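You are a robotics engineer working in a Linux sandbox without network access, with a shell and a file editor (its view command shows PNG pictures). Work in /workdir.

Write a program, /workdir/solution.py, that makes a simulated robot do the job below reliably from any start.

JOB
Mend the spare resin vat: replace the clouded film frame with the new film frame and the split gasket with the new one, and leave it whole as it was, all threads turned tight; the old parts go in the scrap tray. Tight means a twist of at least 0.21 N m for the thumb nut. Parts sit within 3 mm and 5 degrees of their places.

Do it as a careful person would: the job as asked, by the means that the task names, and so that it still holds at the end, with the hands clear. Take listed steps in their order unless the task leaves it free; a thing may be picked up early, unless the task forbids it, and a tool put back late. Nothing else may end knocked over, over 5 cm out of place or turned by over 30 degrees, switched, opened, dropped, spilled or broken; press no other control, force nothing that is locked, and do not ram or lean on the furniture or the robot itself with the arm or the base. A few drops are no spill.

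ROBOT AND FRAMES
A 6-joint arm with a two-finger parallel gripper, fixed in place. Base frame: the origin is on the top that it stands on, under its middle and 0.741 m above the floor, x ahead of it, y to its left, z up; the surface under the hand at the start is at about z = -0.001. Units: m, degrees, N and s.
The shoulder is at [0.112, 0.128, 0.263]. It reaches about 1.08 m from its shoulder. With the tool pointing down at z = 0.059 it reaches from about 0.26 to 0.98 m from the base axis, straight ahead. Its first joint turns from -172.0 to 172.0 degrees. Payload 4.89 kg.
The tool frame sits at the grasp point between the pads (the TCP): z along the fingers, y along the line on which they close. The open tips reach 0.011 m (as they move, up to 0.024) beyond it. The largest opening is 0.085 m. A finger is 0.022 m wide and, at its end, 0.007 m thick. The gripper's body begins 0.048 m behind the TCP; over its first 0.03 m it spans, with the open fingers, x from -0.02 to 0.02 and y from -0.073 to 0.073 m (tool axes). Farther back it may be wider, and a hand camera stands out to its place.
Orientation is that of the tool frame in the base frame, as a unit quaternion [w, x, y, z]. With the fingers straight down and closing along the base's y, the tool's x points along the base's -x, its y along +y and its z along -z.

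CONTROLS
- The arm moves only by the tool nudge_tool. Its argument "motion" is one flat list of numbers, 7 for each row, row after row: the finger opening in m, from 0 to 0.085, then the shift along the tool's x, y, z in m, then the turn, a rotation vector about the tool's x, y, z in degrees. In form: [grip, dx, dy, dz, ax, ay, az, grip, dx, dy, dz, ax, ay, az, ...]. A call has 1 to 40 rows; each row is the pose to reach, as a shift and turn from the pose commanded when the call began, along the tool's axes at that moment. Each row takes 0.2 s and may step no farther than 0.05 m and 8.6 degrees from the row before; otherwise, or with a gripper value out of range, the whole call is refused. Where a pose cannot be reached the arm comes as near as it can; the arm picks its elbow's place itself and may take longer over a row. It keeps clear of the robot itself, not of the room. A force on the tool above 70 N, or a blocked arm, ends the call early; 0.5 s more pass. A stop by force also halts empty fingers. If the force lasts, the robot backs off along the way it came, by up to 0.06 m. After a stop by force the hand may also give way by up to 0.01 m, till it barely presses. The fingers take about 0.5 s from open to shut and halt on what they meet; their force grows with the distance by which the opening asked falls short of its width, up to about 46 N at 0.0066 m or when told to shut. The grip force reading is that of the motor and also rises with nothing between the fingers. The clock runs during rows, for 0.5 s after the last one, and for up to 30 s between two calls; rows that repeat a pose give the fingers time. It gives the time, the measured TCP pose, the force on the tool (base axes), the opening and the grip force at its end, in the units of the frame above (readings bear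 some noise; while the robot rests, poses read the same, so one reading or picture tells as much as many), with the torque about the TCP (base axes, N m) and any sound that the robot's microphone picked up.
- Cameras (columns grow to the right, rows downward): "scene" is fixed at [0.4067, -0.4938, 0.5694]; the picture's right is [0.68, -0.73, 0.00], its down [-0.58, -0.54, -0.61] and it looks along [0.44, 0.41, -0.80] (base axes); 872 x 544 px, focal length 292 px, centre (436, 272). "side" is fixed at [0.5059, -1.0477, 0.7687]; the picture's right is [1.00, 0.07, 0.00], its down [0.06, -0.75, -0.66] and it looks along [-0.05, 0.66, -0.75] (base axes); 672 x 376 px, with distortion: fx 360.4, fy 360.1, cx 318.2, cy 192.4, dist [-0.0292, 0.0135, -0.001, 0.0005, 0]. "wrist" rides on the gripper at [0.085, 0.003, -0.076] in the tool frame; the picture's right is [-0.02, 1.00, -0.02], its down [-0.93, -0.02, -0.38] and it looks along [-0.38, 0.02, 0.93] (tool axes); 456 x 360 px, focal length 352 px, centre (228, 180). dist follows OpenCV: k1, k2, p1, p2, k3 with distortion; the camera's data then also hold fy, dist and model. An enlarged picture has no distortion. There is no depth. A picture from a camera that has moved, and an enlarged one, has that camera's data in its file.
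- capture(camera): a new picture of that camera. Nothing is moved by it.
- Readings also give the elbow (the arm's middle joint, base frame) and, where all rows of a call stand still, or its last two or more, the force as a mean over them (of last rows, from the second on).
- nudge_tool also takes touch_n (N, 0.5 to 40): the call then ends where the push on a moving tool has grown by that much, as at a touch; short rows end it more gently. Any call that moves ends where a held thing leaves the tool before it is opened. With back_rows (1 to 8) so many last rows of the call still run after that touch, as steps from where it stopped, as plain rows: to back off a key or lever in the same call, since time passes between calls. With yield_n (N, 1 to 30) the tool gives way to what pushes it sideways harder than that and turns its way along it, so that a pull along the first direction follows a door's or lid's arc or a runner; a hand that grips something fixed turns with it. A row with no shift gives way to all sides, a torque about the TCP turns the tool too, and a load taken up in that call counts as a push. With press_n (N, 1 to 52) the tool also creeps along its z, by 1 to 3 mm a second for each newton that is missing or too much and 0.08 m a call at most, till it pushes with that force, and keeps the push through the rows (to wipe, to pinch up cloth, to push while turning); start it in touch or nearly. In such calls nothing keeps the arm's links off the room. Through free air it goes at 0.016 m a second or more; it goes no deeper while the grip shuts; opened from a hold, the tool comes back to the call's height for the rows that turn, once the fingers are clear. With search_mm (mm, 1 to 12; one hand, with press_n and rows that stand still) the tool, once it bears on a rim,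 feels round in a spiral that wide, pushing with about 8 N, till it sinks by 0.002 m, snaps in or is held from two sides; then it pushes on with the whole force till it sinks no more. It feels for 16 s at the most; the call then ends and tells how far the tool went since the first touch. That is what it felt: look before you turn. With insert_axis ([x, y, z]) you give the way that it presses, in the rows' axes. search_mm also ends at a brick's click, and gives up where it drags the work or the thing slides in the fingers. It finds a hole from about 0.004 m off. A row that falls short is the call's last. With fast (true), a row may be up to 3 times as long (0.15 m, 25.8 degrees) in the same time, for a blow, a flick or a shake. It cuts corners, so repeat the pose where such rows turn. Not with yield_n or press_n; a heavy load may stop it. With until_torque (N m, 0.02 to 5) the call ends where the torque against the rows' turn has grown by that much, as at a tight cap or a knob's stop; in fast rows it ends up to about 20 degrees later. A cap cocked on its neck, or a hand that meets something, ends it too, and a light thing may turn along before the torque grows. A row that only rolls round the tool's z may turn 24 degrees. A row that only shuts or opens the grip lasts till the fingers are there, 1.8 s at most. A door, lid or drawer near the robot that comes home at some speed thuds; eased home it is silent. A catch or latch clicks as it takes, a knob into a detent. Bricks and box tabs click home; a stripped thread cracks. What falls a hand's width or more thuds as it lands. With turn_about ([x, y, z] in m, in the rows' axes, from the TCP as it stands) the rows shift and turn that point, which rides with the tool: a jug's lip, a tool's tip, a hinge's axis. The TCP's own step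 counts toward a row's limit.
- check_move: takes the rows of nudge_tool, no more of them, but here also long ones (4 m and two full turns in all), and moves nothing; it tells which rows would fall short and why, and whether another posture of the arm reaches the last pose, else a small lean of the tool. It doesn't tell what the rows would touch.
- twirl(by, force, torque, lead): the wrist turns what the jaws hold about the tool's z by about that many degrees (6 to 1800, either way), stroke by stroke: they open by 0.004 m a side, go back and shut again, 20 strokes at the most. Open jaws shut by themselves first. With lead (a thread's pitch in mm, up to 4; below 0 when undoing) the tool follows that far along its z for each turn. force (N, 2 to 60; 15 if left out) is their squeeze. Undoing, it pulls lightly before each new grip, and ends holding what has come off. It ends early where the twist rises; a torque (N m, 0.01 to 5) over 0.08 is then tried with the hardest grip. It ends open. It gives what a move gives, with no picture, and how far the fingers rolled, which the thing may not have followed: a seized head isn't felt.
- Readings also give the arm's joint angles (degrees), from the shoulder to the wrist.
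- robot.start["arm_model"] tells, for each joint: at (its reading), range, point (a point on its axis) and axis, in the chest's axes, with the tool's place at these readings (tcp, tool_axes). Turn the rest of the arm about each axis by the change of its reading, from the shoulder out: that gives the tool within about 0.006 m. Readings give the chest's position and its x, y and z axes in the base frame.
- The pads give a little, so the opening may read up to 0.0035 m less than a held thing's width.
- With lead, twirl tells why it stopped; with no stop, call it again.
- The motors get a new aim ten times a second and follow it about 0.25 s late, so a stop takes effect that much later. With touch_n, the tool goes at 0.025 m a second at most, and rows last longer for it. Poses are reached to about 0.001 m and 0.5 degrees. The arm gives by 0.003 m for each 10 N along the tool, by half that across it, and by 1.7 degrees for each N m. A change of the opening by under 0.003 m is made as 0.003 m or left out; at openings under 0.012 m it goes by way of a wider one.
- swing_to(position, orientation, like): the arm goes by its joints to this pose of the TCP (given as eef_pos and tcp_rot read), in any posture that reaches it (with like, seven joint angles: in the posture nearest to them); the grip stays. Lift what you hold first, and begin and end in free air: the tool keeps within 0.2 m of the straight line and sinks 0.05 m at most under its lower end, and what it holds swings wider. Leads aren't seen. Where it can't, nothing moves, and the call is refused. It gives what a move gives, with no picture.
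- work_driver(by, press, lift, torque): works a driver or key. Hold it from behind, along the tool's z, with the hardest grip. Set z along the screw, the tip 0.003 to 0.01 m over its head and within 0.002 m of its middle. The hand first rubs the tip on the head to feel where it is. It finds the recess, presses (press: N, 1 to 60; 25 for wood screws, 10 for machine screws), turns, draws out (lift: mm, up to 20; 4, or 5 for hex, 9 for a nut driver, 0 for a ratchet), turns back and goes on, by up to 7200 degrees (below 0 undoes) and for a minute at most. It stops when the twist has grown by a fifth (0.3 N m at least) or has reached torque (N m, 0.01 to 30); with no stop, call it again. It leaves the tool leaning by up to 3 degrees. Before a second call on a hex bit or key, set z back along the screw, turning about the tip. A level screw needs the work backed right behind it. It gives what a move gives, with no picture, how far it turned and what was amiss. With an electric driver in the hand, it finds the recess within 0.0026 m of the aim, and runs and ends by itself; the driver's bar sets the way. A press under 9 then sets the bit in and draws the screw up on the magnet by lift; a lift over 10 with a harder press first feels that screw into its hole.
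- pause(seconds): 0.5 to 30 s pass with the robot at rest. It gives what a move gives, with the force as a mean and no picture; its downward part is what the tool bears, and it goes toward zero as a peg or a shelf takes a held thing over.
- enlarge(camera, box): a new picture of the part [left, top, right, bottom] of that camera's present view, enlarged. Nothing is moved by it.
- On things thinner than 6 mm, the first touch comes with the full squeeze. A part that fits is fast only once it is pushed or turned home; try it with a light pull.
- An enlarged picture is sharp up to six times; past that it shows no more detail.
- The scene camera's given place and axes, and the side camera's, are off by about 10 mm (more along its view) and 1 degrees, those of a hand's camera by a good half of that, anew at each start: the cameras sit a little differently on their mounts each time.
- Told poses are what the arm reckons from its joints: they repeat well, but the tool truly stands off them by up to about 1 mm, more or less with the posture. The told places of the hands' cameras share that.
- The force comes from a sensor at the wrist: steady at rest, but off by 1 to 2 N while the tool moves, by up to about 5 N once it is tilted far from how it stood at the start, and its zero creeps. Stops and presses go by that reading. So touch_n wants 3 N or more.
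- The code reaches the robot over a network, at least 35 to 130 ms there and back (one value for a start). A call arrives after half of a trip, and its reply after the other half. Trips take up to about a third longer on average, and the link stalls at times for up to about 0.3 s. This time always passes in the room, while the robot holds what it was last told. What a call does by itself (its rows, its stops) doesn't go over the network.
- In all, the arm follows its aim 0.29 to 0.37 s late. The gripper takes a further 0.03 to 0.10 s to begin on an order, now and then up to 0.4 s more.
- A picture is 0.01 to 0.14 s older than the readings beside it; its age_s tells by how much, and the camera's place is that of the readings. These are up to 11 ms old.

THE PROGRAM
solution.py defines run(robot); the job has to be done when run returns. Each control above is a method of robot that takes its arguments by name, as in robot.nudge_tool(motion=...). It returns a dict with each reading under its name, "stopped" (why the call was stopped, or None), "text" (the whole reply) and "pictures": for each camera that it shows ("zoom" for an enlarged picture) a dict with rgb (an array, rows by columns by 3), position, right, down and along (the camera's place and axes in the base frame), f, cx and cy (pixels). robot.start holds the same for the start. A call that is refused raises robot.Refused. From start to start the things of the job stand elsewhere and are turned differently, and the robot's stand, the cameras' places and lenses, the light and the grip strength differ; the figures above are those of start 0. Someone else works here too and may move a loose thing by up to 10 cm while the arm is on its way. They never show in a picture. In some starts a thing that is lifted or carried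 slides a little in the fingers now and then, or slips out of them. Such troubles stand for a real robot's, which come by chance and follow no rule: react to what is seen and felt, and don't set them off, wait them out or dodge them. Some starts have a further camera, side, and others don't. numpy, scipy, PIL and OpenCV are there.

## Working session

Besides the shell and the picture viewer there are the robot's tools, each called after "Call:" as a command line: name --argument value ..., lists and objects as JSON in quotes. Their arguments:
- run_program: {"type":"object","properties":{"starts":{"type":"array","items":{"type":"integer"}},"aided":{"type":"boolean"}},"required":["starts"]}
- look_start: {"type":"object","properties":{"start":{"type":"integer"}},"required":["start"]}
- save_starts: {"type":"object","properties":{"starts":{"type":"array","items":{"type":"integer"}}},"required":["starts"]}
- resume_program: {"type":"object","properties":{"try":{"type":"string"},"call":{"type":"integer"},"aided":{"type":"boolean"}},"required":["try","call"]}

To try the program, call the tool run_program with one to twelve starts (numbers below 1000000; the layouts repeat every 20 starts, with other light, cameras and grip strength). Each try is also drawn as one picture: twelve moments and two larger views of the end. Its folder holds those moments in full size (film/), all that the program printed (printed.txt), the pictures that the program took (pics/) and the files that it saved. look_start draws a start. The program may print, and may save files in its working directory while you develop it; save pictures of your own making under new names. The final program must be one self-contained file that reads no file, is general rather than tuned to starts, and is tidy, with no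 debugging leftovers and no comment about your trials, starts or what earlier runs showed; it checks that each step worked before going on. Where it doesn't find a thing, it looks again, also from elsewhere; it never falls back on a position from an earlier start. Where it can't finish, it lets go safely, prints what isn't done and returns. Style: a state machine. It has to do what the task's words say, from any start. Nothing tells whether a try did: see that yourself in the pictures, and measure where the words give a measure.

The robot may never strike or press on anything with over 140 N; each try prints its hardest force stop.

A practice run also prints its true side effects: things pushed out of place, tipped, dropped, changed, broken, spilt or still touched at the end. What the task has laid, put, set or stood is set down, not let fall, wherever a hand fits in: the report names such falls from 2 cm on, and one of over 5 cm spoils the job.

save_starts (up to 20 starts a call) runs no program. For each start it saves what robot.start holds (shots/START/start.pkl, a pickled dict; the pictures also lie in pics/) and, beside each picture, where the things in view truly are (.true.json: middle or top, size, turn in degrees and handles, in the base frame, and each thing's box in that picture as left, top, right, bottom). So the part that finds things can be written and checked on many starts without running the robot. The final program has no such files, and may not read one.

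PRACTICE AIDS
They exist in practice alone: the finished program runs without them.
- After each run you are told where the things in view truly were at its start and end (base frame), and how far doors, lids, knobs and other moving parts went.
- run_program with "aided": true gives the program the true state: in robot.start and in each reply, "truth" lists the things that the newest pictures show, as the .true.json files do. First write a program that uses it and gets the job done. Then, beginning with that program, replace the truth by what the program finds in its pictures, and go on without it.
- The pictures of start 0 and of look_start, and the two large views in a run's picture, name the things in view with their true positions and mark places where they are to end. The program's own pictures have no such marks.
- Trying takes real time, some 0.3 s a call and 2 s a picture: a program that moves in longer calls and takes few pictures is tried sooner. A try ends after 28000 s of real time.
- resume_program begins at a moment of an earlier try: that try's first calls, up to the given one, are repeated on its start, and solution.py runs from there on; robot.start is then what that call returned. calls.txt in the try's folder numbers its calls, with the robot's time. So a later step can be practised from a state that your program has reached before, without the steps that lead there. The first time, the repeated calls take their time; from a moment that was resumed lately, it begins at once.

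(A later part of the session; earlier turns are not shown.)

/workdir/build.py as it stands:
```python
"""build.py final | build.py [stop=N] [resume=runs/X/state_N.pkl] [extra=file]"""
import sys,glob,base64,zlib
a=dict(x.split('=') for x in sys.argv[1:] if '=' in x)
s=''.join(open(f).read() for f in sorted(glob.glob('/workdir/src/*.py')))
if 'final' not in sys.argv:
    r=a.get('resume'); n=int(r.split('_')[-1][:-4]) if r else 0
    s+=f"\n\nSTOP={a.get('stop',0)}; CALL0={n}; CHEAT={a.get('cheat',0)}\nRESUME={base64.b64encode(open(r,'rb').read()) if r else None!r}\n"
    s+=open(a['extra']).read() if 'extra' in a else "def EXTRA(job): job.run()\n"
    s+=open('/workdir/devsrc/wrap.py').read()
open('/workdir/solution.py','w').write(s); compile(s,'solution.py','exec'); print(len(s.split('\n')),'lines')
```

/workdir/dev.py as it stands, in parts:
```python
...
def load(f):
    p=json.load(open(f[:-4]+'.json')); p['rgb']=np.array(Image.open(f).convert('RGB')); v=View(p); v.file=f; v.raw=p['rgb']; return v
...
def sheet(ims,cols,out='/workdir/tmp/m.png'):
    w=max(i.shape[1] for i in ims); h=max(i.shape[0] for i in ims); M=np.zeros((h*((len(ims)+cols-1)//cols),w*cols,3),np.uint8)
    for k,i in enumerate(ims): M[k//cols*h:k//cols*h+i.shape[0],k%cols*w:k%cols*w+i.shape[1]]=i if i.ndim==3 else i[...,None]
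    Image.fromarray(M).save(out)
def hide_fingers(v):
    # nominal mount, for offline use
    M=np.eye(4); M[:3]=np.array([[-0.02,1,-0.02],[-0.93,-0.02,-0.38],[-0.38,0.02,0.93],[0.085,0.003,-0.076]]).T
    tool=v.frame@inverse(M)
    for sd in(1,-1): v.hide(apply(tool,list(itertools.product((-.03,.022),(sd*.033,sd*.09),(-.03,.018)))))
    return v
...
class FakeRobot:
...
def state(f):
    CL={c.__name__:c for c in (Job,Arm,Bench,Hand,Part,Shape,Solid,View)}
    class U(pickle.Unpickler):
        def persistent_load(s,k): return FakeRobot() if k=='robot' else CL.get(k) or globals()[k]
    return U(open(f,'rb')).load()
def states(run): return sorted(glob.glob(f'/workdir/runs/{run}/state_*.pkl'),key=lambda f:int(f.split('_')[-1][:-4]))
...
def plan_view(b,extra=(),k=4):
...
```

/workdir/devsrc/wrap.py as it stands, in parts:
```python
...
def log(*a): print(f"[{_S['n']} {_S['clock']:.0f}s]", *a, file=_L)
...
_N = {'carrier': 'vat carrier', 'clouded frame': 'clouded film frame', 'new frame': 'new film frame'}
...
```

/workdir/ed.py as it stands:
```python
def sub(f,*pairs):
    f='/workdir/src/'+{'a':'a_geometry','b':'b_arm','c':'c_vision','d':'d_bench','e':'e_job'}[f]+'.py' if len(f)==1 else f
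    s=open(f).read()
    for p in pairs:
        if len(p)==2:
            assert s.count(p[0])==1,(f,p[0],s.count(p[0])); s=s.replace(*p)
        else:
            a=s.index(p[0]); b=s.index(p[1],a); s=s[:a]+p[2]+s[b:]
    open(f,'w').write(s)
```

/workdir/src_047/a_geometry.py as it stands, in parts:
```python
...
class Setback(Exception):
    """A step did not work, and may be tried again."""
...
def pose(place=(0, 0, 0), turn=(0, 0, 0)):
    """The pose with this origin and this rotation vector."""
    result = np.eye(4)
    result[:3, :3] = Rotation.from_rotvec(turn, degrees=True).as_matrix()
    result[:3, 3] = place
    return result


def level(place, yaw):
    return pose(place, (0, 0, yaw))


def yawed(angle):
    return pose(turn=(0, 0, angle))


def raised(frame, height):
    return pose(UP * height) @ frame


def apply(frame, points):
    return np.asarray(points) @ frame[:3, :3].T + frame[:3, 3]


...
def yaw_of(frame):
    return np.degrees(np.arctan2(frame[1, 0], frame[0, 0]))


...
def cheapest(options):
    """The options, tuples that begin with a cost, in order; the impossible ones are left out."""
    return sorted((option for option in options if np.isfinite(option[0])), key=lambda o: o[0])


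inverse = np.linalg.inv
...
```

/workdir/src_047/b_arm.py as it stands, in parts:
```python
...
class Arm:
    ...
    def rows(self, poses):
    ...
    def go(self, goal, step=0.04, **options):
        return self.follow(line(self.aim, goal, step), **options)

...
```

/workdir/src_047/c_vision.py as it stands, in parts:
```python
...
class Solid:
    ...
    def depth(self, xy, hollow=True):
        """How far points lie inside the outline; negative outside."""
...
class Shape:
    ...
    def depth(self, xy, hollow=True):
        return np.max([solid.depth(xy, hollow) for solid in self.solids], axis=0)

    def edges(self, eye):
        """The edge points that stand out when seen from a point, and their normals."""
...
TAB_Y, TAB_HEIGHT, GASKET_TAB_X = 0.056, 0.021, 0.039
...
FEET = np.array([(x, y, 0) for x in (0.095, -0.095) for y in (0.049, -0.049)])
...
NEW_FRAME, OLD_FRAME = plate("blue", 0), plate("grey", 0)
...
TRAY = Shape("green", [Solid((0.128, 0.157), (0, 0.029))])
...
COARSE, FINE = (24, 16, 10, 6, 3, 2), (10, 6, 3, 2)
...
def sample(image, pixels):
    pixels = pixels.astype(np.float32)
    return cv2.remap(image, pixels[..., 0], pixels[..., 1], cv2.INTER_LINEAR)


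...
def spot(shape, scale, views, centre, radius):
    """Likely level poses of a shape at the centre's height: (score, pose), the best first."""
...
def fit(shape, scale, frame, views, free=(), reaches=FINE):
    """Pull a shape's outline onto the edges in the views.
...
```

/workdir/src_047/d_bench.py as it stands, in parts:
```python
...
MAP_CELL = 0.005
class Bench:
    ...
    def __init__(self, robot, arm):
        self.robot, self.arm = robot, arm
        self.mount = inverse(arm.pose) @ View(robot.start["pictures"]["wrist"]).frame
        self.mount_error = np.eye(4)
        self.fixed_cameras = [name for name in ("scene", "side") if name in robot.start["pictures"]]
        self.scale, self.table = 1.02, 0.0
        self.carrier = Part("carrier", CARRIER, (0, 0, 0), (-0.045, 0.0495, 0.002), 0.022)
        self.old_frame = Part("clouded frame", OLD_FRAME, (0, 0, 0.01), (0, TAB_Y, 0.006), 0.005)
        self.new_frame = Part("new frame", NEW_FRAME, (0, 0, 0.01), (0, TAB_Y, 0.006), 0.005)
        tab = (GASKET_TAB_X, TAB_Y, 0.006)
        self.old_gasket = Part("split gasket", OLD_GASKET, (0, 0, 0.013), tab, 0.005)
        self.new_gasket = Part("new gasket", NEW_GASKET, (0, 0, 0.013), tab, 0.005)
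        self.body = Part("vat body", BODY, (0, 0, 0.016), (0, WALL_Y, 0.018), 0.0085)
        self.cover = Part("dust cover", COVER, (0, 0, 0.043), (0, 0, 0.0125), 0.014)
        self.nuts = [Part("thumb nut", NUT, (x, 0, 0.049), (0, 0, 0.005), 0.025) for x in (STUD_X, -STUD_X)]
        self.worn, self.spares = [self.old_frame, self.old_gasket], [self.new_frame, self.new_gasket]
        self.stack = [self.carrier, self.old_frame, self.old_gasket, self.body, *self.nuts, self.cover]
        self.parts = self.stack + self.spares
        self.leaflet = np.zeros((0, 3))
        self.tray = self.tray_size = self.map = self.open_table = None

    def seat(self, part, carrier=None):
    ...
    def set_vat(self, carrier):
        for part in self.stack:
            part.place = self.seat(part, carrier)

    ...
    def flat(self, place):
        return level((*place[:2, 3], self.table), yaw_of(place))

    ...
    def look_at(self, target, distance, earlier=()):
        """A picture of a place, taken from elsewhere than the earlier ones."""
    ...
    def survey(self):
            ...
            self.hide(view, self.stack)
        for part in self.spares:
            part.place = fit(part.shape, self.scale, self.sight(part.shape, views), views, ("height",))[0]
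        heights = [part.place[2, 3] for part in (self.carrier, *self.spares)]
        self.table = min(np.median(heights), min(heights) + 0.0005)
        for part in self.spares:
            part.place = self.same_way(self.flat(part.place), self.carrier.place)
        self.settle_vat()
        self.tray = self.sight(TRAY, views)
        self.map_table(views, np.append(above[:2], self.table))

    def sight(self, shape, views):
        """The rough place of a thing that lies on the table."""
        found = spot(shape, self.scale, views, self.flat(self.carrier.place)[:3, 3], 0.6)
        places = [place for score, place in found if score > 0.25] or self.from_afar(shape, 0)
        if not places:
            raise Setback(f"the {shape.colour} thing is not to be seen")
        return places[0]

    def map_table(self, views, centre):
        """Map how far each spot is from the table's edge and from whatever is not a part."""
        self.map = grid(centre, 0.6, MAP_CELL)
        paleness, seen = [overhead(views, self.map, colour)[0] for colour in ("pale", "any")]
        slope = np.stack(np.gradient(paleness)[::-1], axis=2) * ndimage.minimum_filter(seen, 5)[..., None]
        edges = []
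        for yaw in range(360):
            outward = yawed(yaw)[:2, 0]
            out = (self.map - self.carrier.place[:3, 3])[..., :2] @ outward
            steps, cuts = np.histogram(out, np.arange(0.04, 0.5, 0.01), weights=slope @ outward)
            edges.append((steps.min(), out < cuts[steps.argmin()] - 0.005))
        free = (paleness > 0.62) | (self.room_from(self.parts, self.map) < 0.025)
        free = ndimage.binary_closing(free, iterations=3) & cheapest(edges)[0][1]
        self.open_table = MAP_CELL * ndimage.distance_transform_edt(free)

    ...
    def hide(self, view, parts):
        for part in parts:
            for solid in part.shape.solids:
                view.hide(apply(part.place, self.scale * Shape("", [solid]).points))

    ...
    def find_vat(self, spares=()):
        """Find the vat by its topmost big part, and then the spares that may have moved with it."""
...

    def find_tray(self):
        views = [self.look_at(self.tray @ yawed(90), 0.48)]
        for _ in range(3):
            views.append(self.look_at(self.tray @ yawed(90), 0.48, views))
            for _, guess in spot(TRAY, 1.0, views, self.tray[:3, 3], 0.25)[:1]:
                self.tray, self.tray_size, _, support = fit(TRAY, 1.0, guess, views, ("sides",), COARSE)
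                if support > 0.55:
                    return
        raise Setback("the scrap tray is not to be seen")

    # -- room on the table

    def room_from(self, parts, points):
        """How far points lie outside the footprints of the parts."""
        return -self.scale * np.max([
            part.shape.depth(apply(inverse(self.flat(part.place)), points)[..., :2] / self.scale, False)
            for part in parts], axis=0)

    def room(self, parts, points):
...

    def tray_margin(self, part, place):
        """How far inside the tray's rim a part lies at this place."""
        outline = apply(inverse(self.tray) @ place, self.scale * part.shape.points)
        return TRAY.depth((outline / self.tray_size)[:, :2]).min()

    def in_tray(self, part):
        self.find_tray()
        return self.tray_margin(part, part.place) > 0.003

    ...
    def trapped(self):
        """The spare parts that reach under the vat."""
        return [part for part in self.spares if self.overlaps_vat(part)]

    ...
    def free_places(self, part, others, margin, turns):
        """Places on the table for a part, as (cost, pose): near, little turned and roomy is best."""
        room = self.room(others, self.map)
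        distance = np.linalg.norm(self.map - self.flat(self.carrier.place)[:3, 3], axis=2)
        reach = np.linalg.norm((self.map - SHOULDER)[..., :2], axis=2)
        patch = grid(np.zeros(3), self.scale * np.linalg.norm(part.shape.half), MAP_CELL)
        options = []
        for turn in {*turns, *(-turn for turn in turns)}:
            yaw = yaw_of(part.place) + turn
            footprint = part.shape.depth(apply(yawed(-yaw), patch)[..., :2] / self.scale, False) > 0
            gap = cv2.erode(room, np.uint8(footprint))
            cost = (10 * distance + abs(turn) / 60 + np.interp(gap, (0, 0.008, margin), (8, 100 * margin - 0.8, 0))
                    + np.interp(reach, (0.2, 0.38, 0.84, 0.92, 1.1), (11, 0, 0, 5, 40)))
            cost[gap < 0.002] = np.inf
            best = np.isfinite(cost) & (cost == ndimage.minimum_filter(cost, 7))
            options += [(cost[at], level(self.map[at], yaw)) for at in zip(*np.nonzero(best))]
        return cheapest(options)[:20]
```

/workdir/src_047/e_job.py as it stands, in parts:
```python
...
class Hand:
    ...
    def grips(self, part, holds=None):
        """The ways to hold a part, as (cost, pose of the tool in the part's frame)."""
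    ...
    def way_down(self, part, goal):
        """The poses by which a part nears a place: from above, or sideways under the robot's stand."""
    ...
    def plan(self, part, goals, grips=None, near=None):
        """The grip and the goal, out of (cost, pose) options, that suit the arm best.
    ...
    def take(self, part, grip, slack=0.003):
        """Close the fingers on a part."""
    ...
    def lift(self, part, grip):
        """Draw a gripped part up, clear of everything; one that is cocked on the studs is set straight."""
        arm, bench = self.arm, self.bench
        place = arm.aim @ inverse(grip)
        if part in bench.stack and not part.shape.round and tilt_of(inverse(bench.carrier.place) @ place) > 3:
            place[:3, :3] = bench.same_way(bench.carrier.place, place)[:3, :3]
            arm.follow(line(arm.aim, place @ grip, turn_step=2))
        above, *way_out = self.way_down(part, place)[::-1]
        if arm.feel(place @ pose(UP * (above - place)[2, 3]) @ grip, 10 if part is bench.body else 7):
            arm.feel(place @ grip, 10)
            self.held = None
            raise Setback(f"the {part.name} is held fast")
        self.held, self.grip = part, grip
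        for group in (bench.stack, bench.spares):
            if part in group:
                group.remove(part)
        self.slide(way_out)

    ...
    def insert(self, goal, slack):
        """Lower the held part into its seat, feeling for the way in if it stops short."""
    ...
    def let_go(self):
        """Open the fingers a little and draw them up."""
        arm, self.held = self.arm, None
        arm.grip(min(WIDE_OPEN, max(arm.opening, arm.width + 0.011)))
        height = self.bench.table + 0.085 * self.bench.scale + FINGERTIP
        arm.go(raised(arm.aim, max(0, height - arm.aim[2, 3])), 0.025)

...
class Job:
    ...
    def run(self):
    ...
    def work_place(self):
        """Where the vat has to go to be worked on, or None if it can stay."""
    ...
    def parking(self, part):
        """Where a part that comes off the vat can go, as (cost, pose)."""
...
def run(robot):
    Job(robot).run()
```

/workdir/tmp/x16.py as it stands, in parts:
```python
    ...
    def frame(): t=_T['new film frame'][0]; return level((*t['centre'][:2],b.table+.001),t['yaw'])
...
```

View /workdir/tmp/m.png

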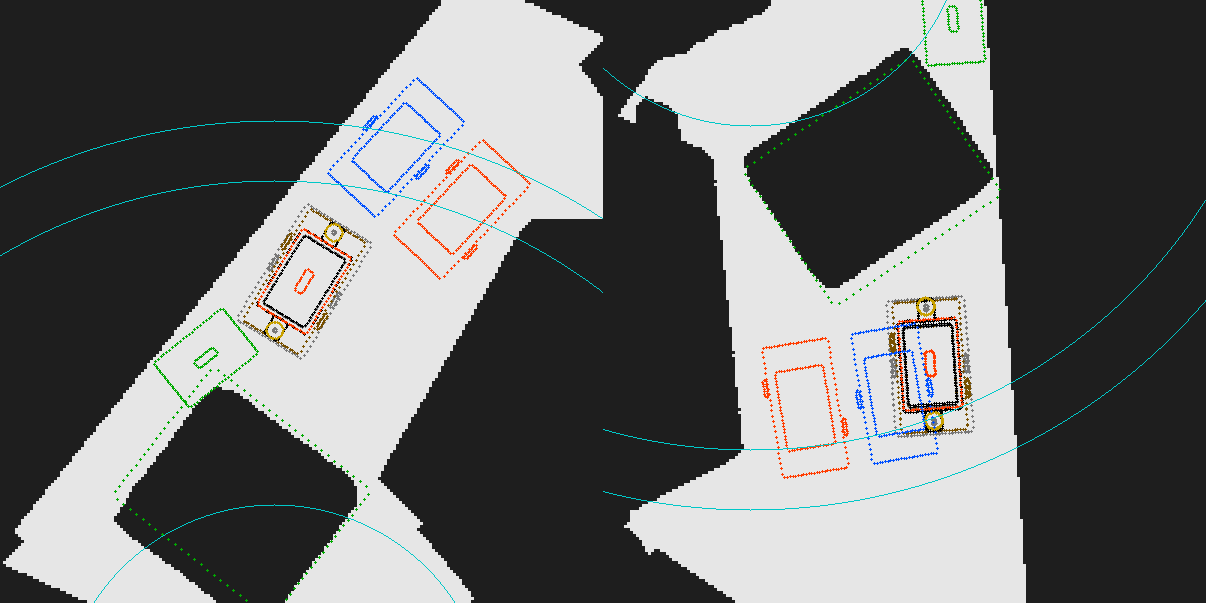

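```bash
cd /workdir && cat > tmp/e5.py <<'EOF'
from ed import sub
sub('d',
('''        self.tray = self.sight(TRAY, views)
''','''        self.tray = self.sight(TRAY, views)
        self.match_tray(views)
'''),
('''        self.tray = self.tray_size = self.map = self.open_table = None
''','''        self.tray, self.tray_size = None, np.ones(3)
        self.map = self.open_table = self.from_edge = None
'''),
('''            edges.append((steps.min(), out < cuts[steps.argmin()] - 0.005))
        free = (paleness > 0.62) | (self.room_from(self.parts, self.map) < 0.025)
        free = ndimage.binary_closing(free, iterations=3) & cheapest(edges)[0][1]
''','''            edges.append((steps.min(), cuts[steps.argmin()] - out))
        self.from_edge = cheapest(edges)[0][1]
        free = (paleness > 0.62) | (self.room_from(self.parts, self.map) < 0.025)
        free = ndimage.binary_closing(free, iterations=3) & (self.from_edge > 0.005) & (self.tray_depth(self.map) < 0)
'''),
('    def find_tray(self):','    # -- room on the table','''    def match_tray(self, views):
        """Fit the tray's place and size to the views. Returns whether that worked."""
        for _, guess in spot(TRAY, 1.0, views, self.tray[:3, 3], 0.25)[:1]:
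            place, size, _, support = fit(TRAY, 1.0, guess, views, ("sides",), COARSE)
            if support > 0.55:
                self.tray, self.tray_size = place, size
                return True
        return False

    def find_tray(self):
        views = []
        for _ in range(4):
            views.append(self.look_at(self.tray @ yawed(90), 0.48, views))
            if len(views) > 1 and self.match_tray(views):
                return
        raise Setback("the scrap tray is not to be seen")

'''),
('    def tray_margin(self','    def in_tray(','''    def tray_depth(self, points):
        """How far points lie inside the tray's rim."""
        return TRAY.depth((apply(inverse(self.tray), points) / self.tray_size)[..., :2])

    def tray_margin(self, part, place):
        return self.tray_depth(apply(place, self.scale * part.shape.points)).min()

'''),
('''                    + np.interp(reach, (0.2, 0.38, 0.84, 0.92, 1.1), (11, 0, 0, 5, 40)))
''','''                    + np.interp(reach, (0.2, 0.38, 0.84, 0.92, 1.1), (11, 0, 0, 5, 40))
                    + np.interp(self.from_edge, (0, 0.2), (5 if part.shape.round else 2, 0)))
'''))
sub('e',('''        above, *way_out = self.way_down(part, place)[::-1]
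''','''        above, *way_out = self.way_down(part, place)[::-1]
        arm.go(raised(arm.aim, 0.0015))
'''))
EOF
PYTHONPATH=. python3 tmp/e5.py; cat > tmp/remap.py <<'EOF'
from dev import *
import multiprocessing as mp
FakeRobot.check_move=lambda s,motion:{}
P=lambda p:None if p is None else (*(p[:2,3]*1000).round().astype(int).tolist(),round(yaw_of(p)))
def remap(r):
    S=states(r); j=state(S[1]); b=j.bench; n=int(S[1].split('_')[-1][:-4])
    k=sum(1 for l in open(f'runs/{r}/calls.txt') if l.split()[0].isdigit() and int(l.split()[0])<=n and 'capture' in l)-len(b.fixed_cameras)
    vs=[hide_fingers(load(f)) for f in sorted(glob.glob(f'/workdir/runs/{r}/pics/*wrist.png'),key=lambda f:int(os.path.basename(f).split('_')[0]))[2:k+1]]
    for v in vs: v.frame=v.frame@b.mount_error; v.hide(b.leaflet); b.hide(v,b.stack)
    b.tray_size=np.ones(3); ok=b.match_tray(vs); b.map_table(vs,b.map[len(b.map)//2,len(b.map)//2])
    e=state(S[-1]).bench
    return j,f"{r} tray {ok} {P(b.tray)} {b.tray_size[:2].round(2)} vs {P(e.tray)} {e.tray_size[:2].round(2)}"
def one(r):
    j,o=remap(r); b=j.bench; h=j.hand
    try:
        for part in (b.cover,None,*b.nuts,b.body):
            if part is None:
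                w=j.work_place(); j.home=b.flat(b.carrier.place)
                if w is not None: b.set_vat(w)
                continue
            g,part.place=h.plan(part,j.parking(part)); b.stack.remove(part)
    except Setback as e: o+=f' FAIL {e}'
    im=plan_view(b,[(TRAY,b.tray)],k=3)
    return o,cv2.resize(im,None,fx=.62,fy=.62,interpolation=cv2.INTER_AREA)
if __name__=='__main__':
    R={}
    for d in sorted(glob.glob('runs/03[34]_*')+glob.glob('runs/04[67]_*')):
        r=os.path.basename(d)
        if len(states(r))>=11 and int(r.split('start')[1])%20 not in (0,1,4,7): R[int(r.split('start')[1])%20]=r
    ims=[]
    with mp.Pool(2) as p:
        for o,im in p.imap(one,[R[k] for k in sorted(R)]): print(o,flush=True); ims.append(im)
    sheet(ims,4)
EOF
time ./py tmp/remap.py
```

```text
046_start142 tray True (51, 350, 41) [1.08 0.97] vs (53, 352, 41) [1.09 0.97]
046_start143 tray True (877, 179, 4) [0.93 1.04] vs (878, 178, 4) [0.95 1.04]
046_start145 tray True (865, -30, 4) [0.96 1.03] vs (863, -30, 4) [0.97 1.03]
047_start146 tray True (252, 312, -3) [0.99 0.95] vs (252, 313, 177) [1.01 0.96]
047_start148 tray True (578, -626, 149) [0.94 0.92] vs (576, -627, 148) [0.95 0.91]
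046_start149 tray False (415, -70, 84) [1. 1.] vs (395, -66, 83) [0.97 0.99]
047_start150 tray True (843, 317, 11) [1.03 0.91] vs (842, 317, 11) [1.05 0.91]
046_start171 tray True (816, 278, 175) [0.94 1.01] vs (816, 278, 175) [0.95 1.02]
047_start252 tray True (451, 765, 37) [1.05 0.95] vs (449, 763, 37) [1.06 0.95]
047_start153 tray True (180, -281, 99) [1.06 0.97] vs (181, -282, 99) [1.08 0.97]
047_start154 tray True (304, 106, 168) [0.99 0.94] vs (310, 104, 168) [1.   0.94]
047_start195 tray True (261, -442, 124) [0.96 1.02] vs (261, -443, 124) [0.96 1.02]
047_start156 tray True (2, 370, 53) [1.   0.92] vs (3, 372, 53) [1.01 0.92]
034_start77 tray True (296, 159, 169) [0.97 1.04] vs (298, 158, 169) [0.98 1.04]
034_start78 tray True (125, -296, 83) [1.04 1.02] vs (126, -298, 83) [1.06 1.01]
033_start59 tray True (243, -229, 101) [1.05 0.91] vs (244, -229, 101) [1.07 0.92]
real	1m16.225s
user	2m1.619s
sys	0m0.815s
```

View /workdir/tmp/m.png

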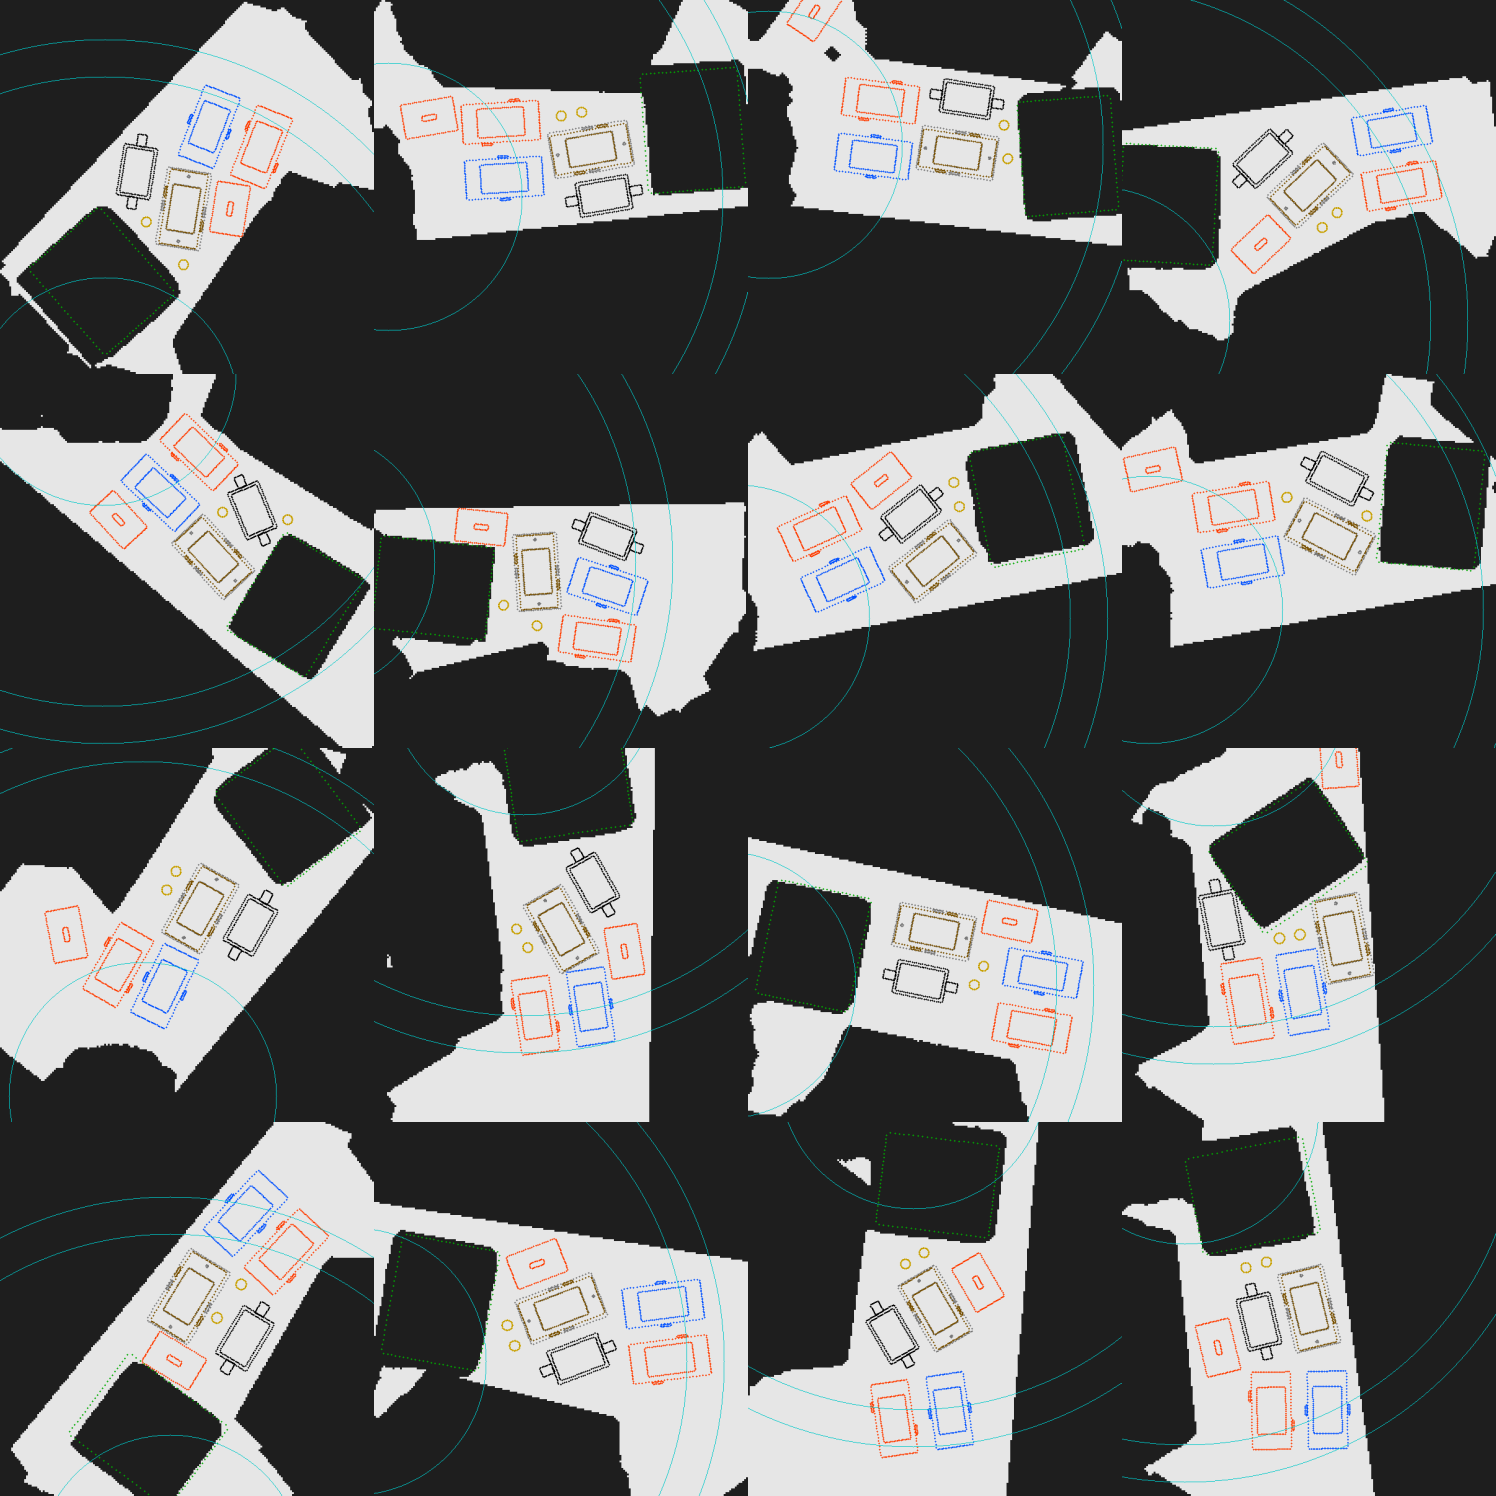

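```bash
cd /workdir && cat > tmp/e6.py <<'EOF'
from ed import sub
sub('d',
('''        self.match_tray(views)
        self.map_table''','''        if not self.match_tray(views):
            self.find_tray()
        self.map_table'''))
EOF
PYTHONPATH=. python3 tmp/e6.py; cat > tmp/remap2.py <<'EOF'
import sys; sys.path.insert(0,'/workdir/tmp')
from remap import *
def two(r):
    j,o=remap(r); b=j.bench; h=j.hand; o=o[:24]
    try:
        for part in (b.cover,None,*b.nuts,b.body):
            if part is None:
                w=j.work_place(); j.home=b.flat(b.carrier.place); o+=f' vat {P(w)}'
                if w is not None: b.set_vat(w); o+=f" edge {sample(b.from_edge,(apply(w,b.scale*FEET[None])-b.map[0,0])/MAP_CELL).min():.3f}"
                continue
            g,part.place=h.plan(part,j.parking(part)); b.stack.remove(part)
            if not part.shape.round: o+=f' {P(part.place)}'
    except Setback as e: o+=f' FAIL {e}'
    return o
if __name__=='__main__':
    R=[r for r in map(os.path.basename,sorted(glob.glob('runs/04[167]_*'))) if int(r.split('start')[1])%20==15]
    with mp.Pool(2) as p:
        for o in p.imap(two,R): print(o,flush=True)
EOF
./py tmp/remap2.py; cat tmp/ov.py; ls runs | grep ^022; for r in runs/022*; do echo $r; head -c 1500 $r/printed.txt; ls $r; done
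```

```text
041_start115 tray True ( (383, -166, 94) vat (413, -656, 94) edge 0.023 (108, -626, 134)
041_start135 tray True ( (385, -168, 94) vat (415, -653, 94) edge 0.022 (110, -623, 134)
046_start155 tray True ( (389, -182, 94) vat (414, -652, 94) edge 0.023 (94, -617, 114)
046_start175 tray True ( (61, -319, 29) vat (406, -659, 101) edge 0.021 (96, -609, 121)
047_start155 tray True ( (389, -177, 94) vat (414, -652, 94) edge 0.023 (94, -617, 114)
047_start175 tray True ( (61, -319, 29) vat (411, -649, 94) edge 0.024 (111, -624, 134)
047_start195 tray True ( (398, -181, 94) vat (408, -661, 101) edge 0.020 (83, -611, 101)
from dev import *
ims=[]
for n in (0,1,4,12,7,11,15,2,3,5,8,9):
    T=layout(n); s=true_s(T)
    c=T['vat carrier']; C=level(c['centre'],c['yaw'])
    im=np.full((420,460,3),255,np.uint8); k=1000
    P=lambda p:tuple(np.round((apply(inverse(C),p)[:2]*(1,-1))*k+(230,210)).astype(int).tolist())
    print(n,'s',round(s,3),'carrier',c['centre'],c['yaw'],'tilt',c['tilt'],c['foot_top_z'])
    for nm,sh,col in(('vat carrier',CARRIER,(0,0,0)),('new film frame',NEW_FRAME,(0,80,255)),('new gasket',NEW_GASKET,(255,60,0))):
        t=T[nm]; F=level(t['centre'],t['yaw'])
        for q in apply(F,s*sh.points): cv2.circle(im,P(q),1,col,-1)
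        if sh is not CARRIER:
            for x in(1,-1): cv2.circle(im,P(apply(F,(s*x*STUD_X,0,0))),4,col,1)
            f=apply(inverse(F)@C,s*FEET)[:,:2]/s*1000
            print('    ',nm,t['centre'],t['yaw'],'tilt',t['tilt'],t['foot_top_z'],[tuple(x.round(1).tolist()) for x in f if abs(x[0])<112 and abs(x[1])<66])
    for q in apply(C,s*FEET): cv2.circle(im,P(q),6,(0,0,0),1)
    cv2.putText(im,str(n),(5,25),0,.9,(0,0,0),2); ims.append(im)
sheet(ims[:6],3)
022_start1
022_start4
runs/022_start1
a 0.0048 [0.2, -7.3, 0.4] ([0.358, -0.32, 0.028], -46.0, 0) ([0.309, -0.157, 0.01], -34.0, 1) 
-6.6 -4.4 | -6.5 -4.6 | -4.5 -4.0 | -4.5 -3.2 | -6.3 -4.8 | -5.9 -3.9 | -3.8 -3.3 | -6.6 -4.9 | -4.5 -3.4 | -3.8 -3.0 | b 0.0048 [0.1, -3.0, 0.2] ([0.358, -0.315, 0.028], -46.0, 0) ([0.309, -0.151, 0.01], -34.0, 1) 
calls.txt
film
film.png
pics
printed.txt
solution.py
runs/022_start4
a 0.0048 [4.6, -6.1, -0.4] ([0.189, -0.612, 0.02], -34.0, 0) ([0.064, -0.462, 0.002], -66.0, 1) 
-8.1 -3.0 | -2.8 -2.6 | -3.4 -3.5 | -3.2 -2.9 | -6.4 -2.4 | -2.6 -2.7 | -6.2 -2.7 | -2.8 -2.9 | -6.1 -2.9 | -2.7 -3.0 | b 0.0048 [2.8, -2.1, -0.1] ([0.186, -0.606, 0.02], -35.0, 0) ([0.063, -0.456, 0.002], -65.0, 1) 
calls.txt
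film
film.png
pics
printed.txt
solution.py
```

```bash
cd /workdir && sed -i 's/for n in (0,1,4,12,7,11,15,2,3,5,8,9)/for n in (0,1,4,7)/; s/ims\[:6\],3/ims,4/' tmp/ov.py && ./py tmp/ov.py; ./rel 040 | cut -c1-120 | head -40
```

```text
0 s 0.965 carrier [0.406, -0.241, 0.029] 2.0 tilt 1 [-0.001, 0.06]
     new film frame [0.244, -0.274, 0.011] -25.0 tilt 1 [-0.001, 0.023] [(75.4, 15.2)]
     new gasket [0.307, -0.137, 0.016] -25.0 tilt 4 [-0.002, 0.034] [(31.7, -53.8)]
1 s 0.986 carrier [0.358, -0.32, 0.028] -46.0 tilt 0 [-0.002, 0.059]
     new film frame [0.225, -0.281, 0.008] -34.0 tilt 0 [-0.002, 0.018] [(30.8, 14.5)]
     new gasket [0.309, -0.157, 0.01] -34.0 tilt 1 [-0.002, 0.023] [(50.9, -41.6)]
4 s 0.995 carrier [0.189, -0.613, 0.02] -34.0 tilt 0 [-0.01, 0.05]
     new film frame [0.065, -0.463, 0.002] -66.0 tilt 1 [-0.01, 0.014] [(81.9, 43.7)]
     new gasket [0.202, -0.402, 0.001] -66.0 tilt 0 [-0.01, 0.011] []
7 s 0.975 carrier [0.343, -0.841, 0.034] 43.0 tilt 4 [-0.003, 0.07]
     new film frame [0.292, -0.821, 0.009] 89.0 tilt 1 [-0.002, 0.02] [(-50.3, 49.7)]
     new gasket [0.112, -0.826, 0.008] 90.0 tilt 0 [-0.002, 0.018] []
runs/040_start0
 start [[75, 15]] dyaw -27 tilts 1 1 F [0, 0, -0.2] T [-0.02, -0.01, -0.01] c [0.406, -0.241, 0.029] 2
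 new frame [1 0 0]
 raise Setback(f"there is no way to move the {part.name}")
<run_path>.Setback: there is no way to move the new frame
runs/040_start1
 start [[51, -42]] dyaw 12 tilts 0 1 F [-0.1, 0.3, 0.1] T [-0.05, 0.01, -0.02] c [0.358, -0.32, 0.028] -46
 new gasket [0 1 0]
 raise Setback(f"the fingers did not get the {part.name}")
<run_path>.Setback: the fingers did not get the new gasket
runs/040_start4
 start [[82, 44]] dyaw -32 tilts 0 1 F [-0.2, 0.8, -0.2] T [-0.13, -0.04, 0] c [0.189, -0.613, 0.02] -34
 new frame [0 1 0]
 held [[81, 44]] dyaw -32 tilts 0 1 F [-0.5, 0.2, 3.4] T [-0.12, 0.02, -0.02] c [0.189, -0.613, 0.02] -34
 step 0 [[81, 44]] dyaw -33 tilts 0 1 F [0, 1.1, 3] T [-0.14, 0, 0.23] c [0.19, -0.613, 0.02] -32
 step 1 [[82, 44]] dyaw -32 tilts 0 1 F [-2.5, 3, 3.4] T [-0.12, -0.05, 0.58] c [0.191, -0.613, 0.02] -31
 step 2 [[82, 43]] dyaw -33 tilts 0 1 F [0.9, 1, 3.3] T [-0.04, 0.02, 0.92] c [0.192, -0.613, 0.02] -29
 step 3 [[82, 43]] dyaw -34 tilts 0 1 F [-1.6, 3.9, 3.6] T [-0.18, 0.04, 0.85] c [0.193, -0.613, 0.02] -27
 step 4 [[82, 44]] dyaw -35 tilts 0 1 F [0.1, 4.7, 4.4] T [-0.02, 0.03, 0.8] c [0.193, -0.614, 0.02] -26
 step 5 [[82, 43]] dyaw -35 tilts 0 1 F [3.2, 2.5, 4.3] T [0.09, 0.09, 0.75] c [0.193, -0.616, 0.02] -25
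 z 0.008 [[82, 43]] dyaw -35 tilts 1 2 F [3.9, 0.7, -8.3] T [0.18, 0.09, 0.68] c [0.193, -0.616, 0.022] -25
 z 0 [[82, 43]] dyaw -35 tilts 0 1 F [-0.6, 6.1, 2.3] T [-0.06, -0.18, 0.71] c [0.192, -0.616, 0.02] -25
 end [[82, 43]] dyaw -35 tilts 0 1 F [0.2, 0.6, -0.7] T [-0.08, 0.05, 0.02] c [0.192, -0.616, 0.02] -25
```

View /workdir/tmp/m.png

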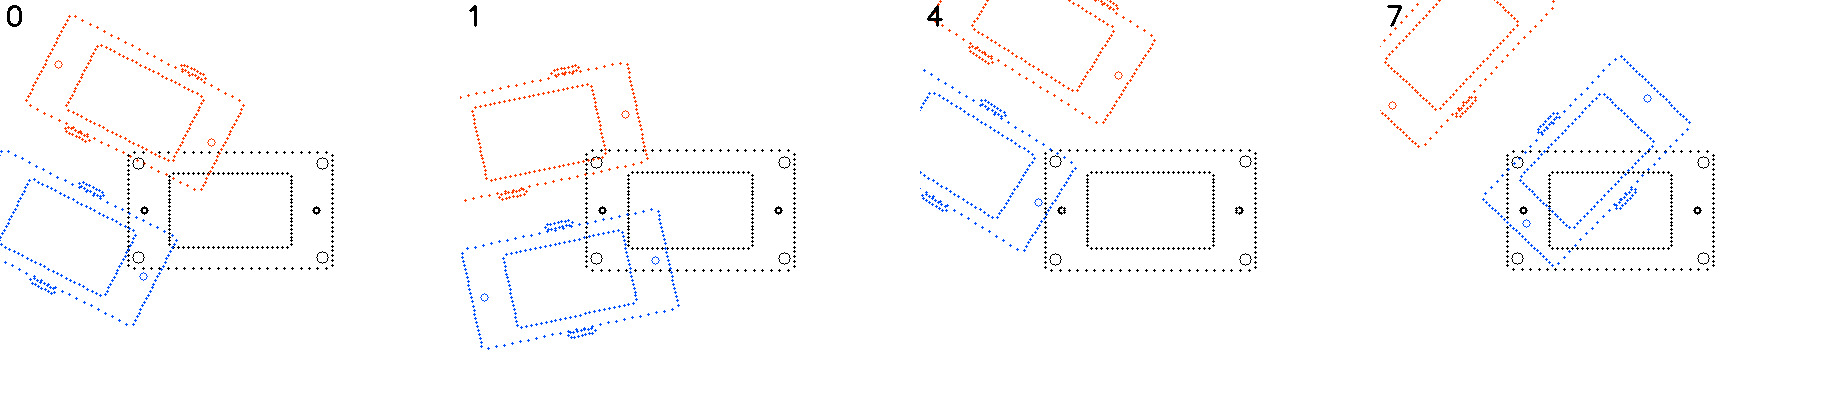

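```bash
cd /workdir && cat > tmp/x17.py <<'EOF'
def EXTRA(job):
    b,arm,h=job.bench,job.arm,job.hand
    job.states=job.states[:2]; job.run()
    b.find_vat(b.trapped())
    def feet(part): return apply(inverse(part.place)@b.carrier.place,b.scale*FEET)[:,:2]/b.scale
    bars=NEW_FRAME.solids[0]
    part=max(b.trapped(),key=lambda p:bars.depth(feet(p)).max())
    foot=max([f for f in feet(part) if abs(f[0])<90],key=bars.depth)
    def truth(tag):
        F=arm.reading['contact_force'],arm.reading['wrist_torque'][2]
        job.robot.capture(camera='wrist'); job.robot.capture(camera='scene')
        c,t=_T['vat carrier'][0],_T[_N.get(part.name,part.name)][0]
        rel=apply(inverse(level(t['centre'],t['yaw']))@level(c['centre'],c['yaw']),b.scale*FEET)[:,:2]/b.scale
        log('REL',tag,(min(rel,key=lambda f:np.linalg.norm(np.abs(f)-np.abs(foot)))*1000).round(0).tolist(),t['yaw']-c['yaw'],c['tilt'],t['tilt'],F)
    tabs=[(s*part.hold[0],s*TAB_Y,.005) for s in (1,-1)]
    tabs=[t for t in tabs if b.room_from([b.carrier],apply(part.place,b.scale*np.array(t)))>.01]
    grip,_=h.plan(part,[(0,part.place)],h.grips(part,tabs)); h.take(part,grip,.007)
    P=raised(arm.aim@inverse(grip),.001); d=np.array([0,-np.sign(foot[1]),0])
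    truth('start')
    try:
        for k in range(120):
            arm.reading=job.robot.nudge_tool(motion=arm.rows([P@pose(d*(.002+.0005*(k+t/40)))@grip for t in range(1,41)]))
            arm.aim=P@pose(d*(.002+.0005*(k+1)))@grip
            if arm.reading['stopped']: raise Setback(arm.reading['stopped'])
            if k%10==9: truth(k)
    except Setback as e: log('REL SETBACK',e)
    h.let_go(); truth('end')
EOF
python3 build.py extra=tmp/x17.py
```

```text
1630 lines
```

Call:
run_program --starts '[101,4,107]' --aided true

```text
start 101: the program ran to its end; ended at 1176 s after 271 calls; force stops 0; side effects: none; picture: runs/048_start101/film.png
truly, at the start (base frame, m): vat carrier middle [0.358, -0.32, 0.028], turned -46.0 degrees; new film frame middle [0.225, -0.281, 0.008], turned -34.0 degrees; new gasket middle [0.309, -0.157, 0.01], turned -34.0 degrees; vat body middle [0.358, -0.32, 0.031], turned -46.0 degrees; dust cover middle [0.358, -0.32, 0.054], turned -46.0 degrees; thumb nut middle [0.297, -0.258, 0.056], turned -46.0 degrees; thumb nut middle [0.42, -0.383, 0.056], turned -30.0 degrees; clouded film frame middle [0.358, -0.32, 0.019], turned -46.0 degrees; split gasket middle [0.358, -0.32, 0.022], turned -46.0 degrees; scrap tray top [0.697, -0.574, 0.002], turned -38.0 degrees
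truly, at the end (base frame, m): vat carrier middle [0.382, -0.27, 0.028], turned -49.0 degrees; new film frame middle [0.246, -0.24, 0.008], turned -35.0 degrees; new gasket middle [0.342, -0.104, 0.01], turned -37.0 degrees; vat body middle [0.382, -0.27, 0.031], turned -49.0 degrees; dust cover middle [0.328, -0.454, 0.01], turned -45.0 degrees; thumb nut middle [0.325, -0.204, 0.056], turned -48.0 degrees; thumb nut middle [0.44, -0.336, 0.056], turned -33.0 degrees; clouded film frame middle [0.382, -0.27, 0.019], turned -49.0 degrees; split gasket middle [0.382, -0.27, 0.022], turned -49.0 degrees; scrap tray top [0.697, -0.574, 0.002], turned -38.0 degrees; leaflet middle [0.66, -0.119, 0.136], turned -41.0 degrees
The vat is mended.

start 4: the program ran to its end; ended at 1172 s after 275 calls; force stops 0; side effects: none; picture: runs/048_start4/film.png
truly, at the start (base frame, m): vat carrier middle [0.189, -0.613, 0.02], turned -34.0 degrees; new film frame middle [0.065, -0.463, 0.002], turned -66.0 degrees; new gasket middle [0.202, -0.402, 0.001], turned -66.0 degrees; vat body middle [0.189, -0.613, 0.023], turned -34.0 degrees; dust cover middle [0.19, -0.613, 0.046], turned -34.0 degrees; thumb nut middle [0.116, -0.564, 0.048], turned -132.0 degrees; thumb nut middle [0.263, -0.663, 0.049], turned 47.0 degrees; clouded film frame middle [0.189, -0.613, 0.011], turned -34.0 degrees; split gasket middle [0.189, -0.613, 0.014], turned -34.0 degrees; scrap tray top [0.2, -0.878, -0.006], turned -92.0 degrees; leaflet middle [0.543, -0.676, 0.122], turned -92.0 degrees
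truly, at the end (base frame, m): vat carrier middle [0.16, -0.624, 0.02], turned -20.0 degrees; new film frame middle [0.01, -0.492, 0.002], turned -64.0 degrees; new gasket middle [0.202, -0.402, 0.001], turned -66.0 degrees; vat body middle [0.16, -0.623, 0.023], turned -20.0 degrees; dust cover middle [0.417, -0.236, 0.003], turned -34.0 degrees; thumb nut middle [0.077, -0.593, 0.049], turned -118.0 degrees; thumb nut middle [0.243, -0.654, 0.049], turned 61.0 degrees; clouded film frame middle [0.16, -0.623, 0.011], turned -20.0 degrees; split gasket middle [0.16, -0.623, 0.014], turned -20.0 degrees; scrap tray top [0.2, -0.878, -0.006], turned -92.0 degrees; scrap tray middle [0.2, -0.878, 0.006], turned -92.0 degrees
The vat is mended.

start 107: the program ran to its end; ended at 1195 s after 262 calls; force stops 1, the hardest at 70 N; side effects: spare vat tub is still touched; picture: runs/048_start107/film.png
truly, at the start (base frame, m): vat carrier middle [0.344, -0.841, 0.034], turned 43.0 degrees; new film frame middle [0.293, -0.821, 0.009], turned 89.0 degrees; new gasket middle [0.113, -0.826, 0.008], turned 90.0 degrees; vat body middle [0.344, -0.84, 0.038], turned 43.0 degrees; dust cover middle [0.343, -0.84, 0.061], turned 43.0 degrees; thumb nut middle [0.279, -0.9, 0.061], turned -114.0 degrees; thumb nut middle [0.405, -0.781, 0.065], turned 47.0 degrees; clouded film frame middle [0.346, -0.841, 0.028], turned 43.0 degrees; split gasket middle [0.345, -0.841, 0.03], turned 43.0 degrees; scrap tray top [0.237, -0.434, 0.002], turned -104.0 degrees; leaflet middle [-0.104, -0.616, 0.141], turned 86.0 degrees
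truly, at the end (base frame, m): vat carrier middle [0.38, -0.81, 0.033], turned 63.0 degrees; new film frame middle [0.352, -0.822, 0.009], turned 89.0 degrees; new gasket middle [0.113, -0.826, 0.008], turned 90.0 degrees; vat body middle [0.38, -0.809, 0.037], turned 63.0 degrees; dust cover middle [0.364, -0.229, 0.01], turned 4.0 degrees; thumb nut middle [0.339, -0.887, 0.06], turned -82.0 degrees; thumb nut middle [0.419, -0.733, 0.064], turned -155.0 degrees; clouded film frame middle [0.381, -0.811, 0.026], turned 63.0 degrees; split gasket middle [0.381, -0.81, 0.029], turned 62.0 degrees; scrap tray top [0.237, -0.434, 0.002], turned -104.0 degrees; scrap tray middle [0.237, -0.434, 0.014], turned -104.0 degrees; leaflet middle [-0.104, -0.616, 0.141], turned 86.0 degrees
The vat is mended.

    ~~~~~~~~^^^^^^^^^^^^^^^^^^^^^^^^^^^^^^^^^^^^^^^^^^^^^^^^^^^^^
  File "solution.py", line 311, in grip
    self.follow([self.aim])
    ~~~~~~~~~~~^^^^^^^^^^^^
  File "solution.py", line 275, in follow
    raise Setback(stopped)
<run_path>.Setback: stopped in row 1: the force on the tool passed its limit at 70 N (the readings are from after the stop); the commanded pose is now the measured one
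```

```bash
cd /workdir && ./rel 048
```

```text
runs/048_start101
 start [51, -41] 12 0 1 ([-0.2, -0.9, 0.8], 0.09)
 9 [50, -42] 11 0 1 ([-1.2, -4.4, -0.1], -0.19)
 19 [51, -42] 12 0 1 ([-0.9, -3.8, -0.1], -0.31)
 29 [50, -43] 12 0 1 ([-2.3, -3.7, 0], -0.42)
 39 [51, -42] 12 0 1 ([-1.1, -4.3, -0.1], -0.59)
 49 [50, -42] 12 0 1 ([-3.6, -5.9, -0.3], -0.69)
 59 [50, -42] 12 0 1 ([-3.7, -4.7, 0.2], -0.69)
 69 [50, -42] 12 0 1 ([-3.4, -5.8, 0.2], -0.71)
 79 [50, -44] 12 0 1 ([-3.2, -6.1, 0.1], -0.71)
 89 [51, -42] 13 0 1 ([-3.7, -4.7, -0.6], -0.75)
 99 [51, -42] 13 0 1 ([-3.2, -5.4, 0.1], -0.72)
 109 [50, -42] 13 0 1 ([-4, -5.3, -0.1], -0.76)
 119 [51, -42] 12 0 1 ([-4.2, -3, 0.1], -0.8)
 end [51, -42] 12 1 1 ([0.5, 0.9, -0.1], -0.03)
runs/048_start107
 start [-50, 50] 46 4 1 ([0.1, -2, 0], 0.02)
 9 [-50, 57] 33 4 1 ([-2.6, 2, 7.3], -0.04)
 19 [-49, 57] 32 4 0 ([-8.7, 4.9, 7.8], -0.08)
 29 [-49, 57] 31 4 0 ([-4, -1.3, 5.4], -0.14)
 39 [-49, 57] 31 4 0 ([-9.9, 2.1, 8.2], -0.24)
 49 [-50, 57] 30 4 0 ([-8.9, -1.7, 7.7], -0.25)
 59 [-49, 56] 29 4 0 ([-10.4, -0.5, 12.2], -0.18)
 69 [-51, 57] 28 4 0 ([-10.9, -0.1, 11.8], -0.16)
 79 [-50, 57] 28 4 0 ([-11.4, -0.8, 11.2], -0.16)
 89 [-50, 56] 27 4 0 ([-11.1, 2.8, 11], -0.19)
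 99 [-52, 56] 26 4 0 ([-10.5, -1.2, 10.4], -0.29)
 109 [-51, 56] 26 4 0 ([-10.7, -2.4, 9.5], -0.25)
 119 [-50, 57] 27 4 0 ([-10.8, 0.4, 10.7], -0.16)
 raise Setback(stopped)
<run_path>.Setback: stopped in row 1: the force on the tool passed its limit at 70 N (the readings are from after the stop); the commanded pose is now the measured one
runs/048_start4
 start [83, 45] -32 0 1 ([1.4, -0.3, 0.2], 0.06)
 9 [82, 44] -33 0 1 ([3.4, -0.6, -3.5], 0.28)
 19 [82, 44] -34 0 1 ([4, -0.6, -3.7], 0.34)
 29 [82, 45] -35 0 1 ([4.1, -1, -3.8], 0.36)
 39 [81, 44] -36 0 1 ([5.3, -1.1, -3.3], 0.39)
 49 [82, 46] -37 0 1 ([4.8, -1.5, -3.1], 0.37)
 59 [82, 46] -38 0 1 ([3.5, -0.6, -3.4], 0.35)
 69 [81, 46] -40 0 1 ([3.7, 0, -1.2], 0.34)
 79 [82, 45] -40 0 1 ([6.4, -1.8, -1.7], 0.42)
 89 [83, 45] -41 0 1 ([5.9, -1.2, -1.3], 0.41)
 99 [82, 46] -42 0 1 ([6.6, -1.3, -0.8], 0.45)
 109 [83, 46] -43 0 1 ([5.1, 0.1, -0.4], 0.45)
 119 [82, 47] -44 0 1 ([6, 0.5, -0.6], 0.48)
 end [83, 47] -44 0 1 ([-0.1, 1.3, -0.2], 0)
```

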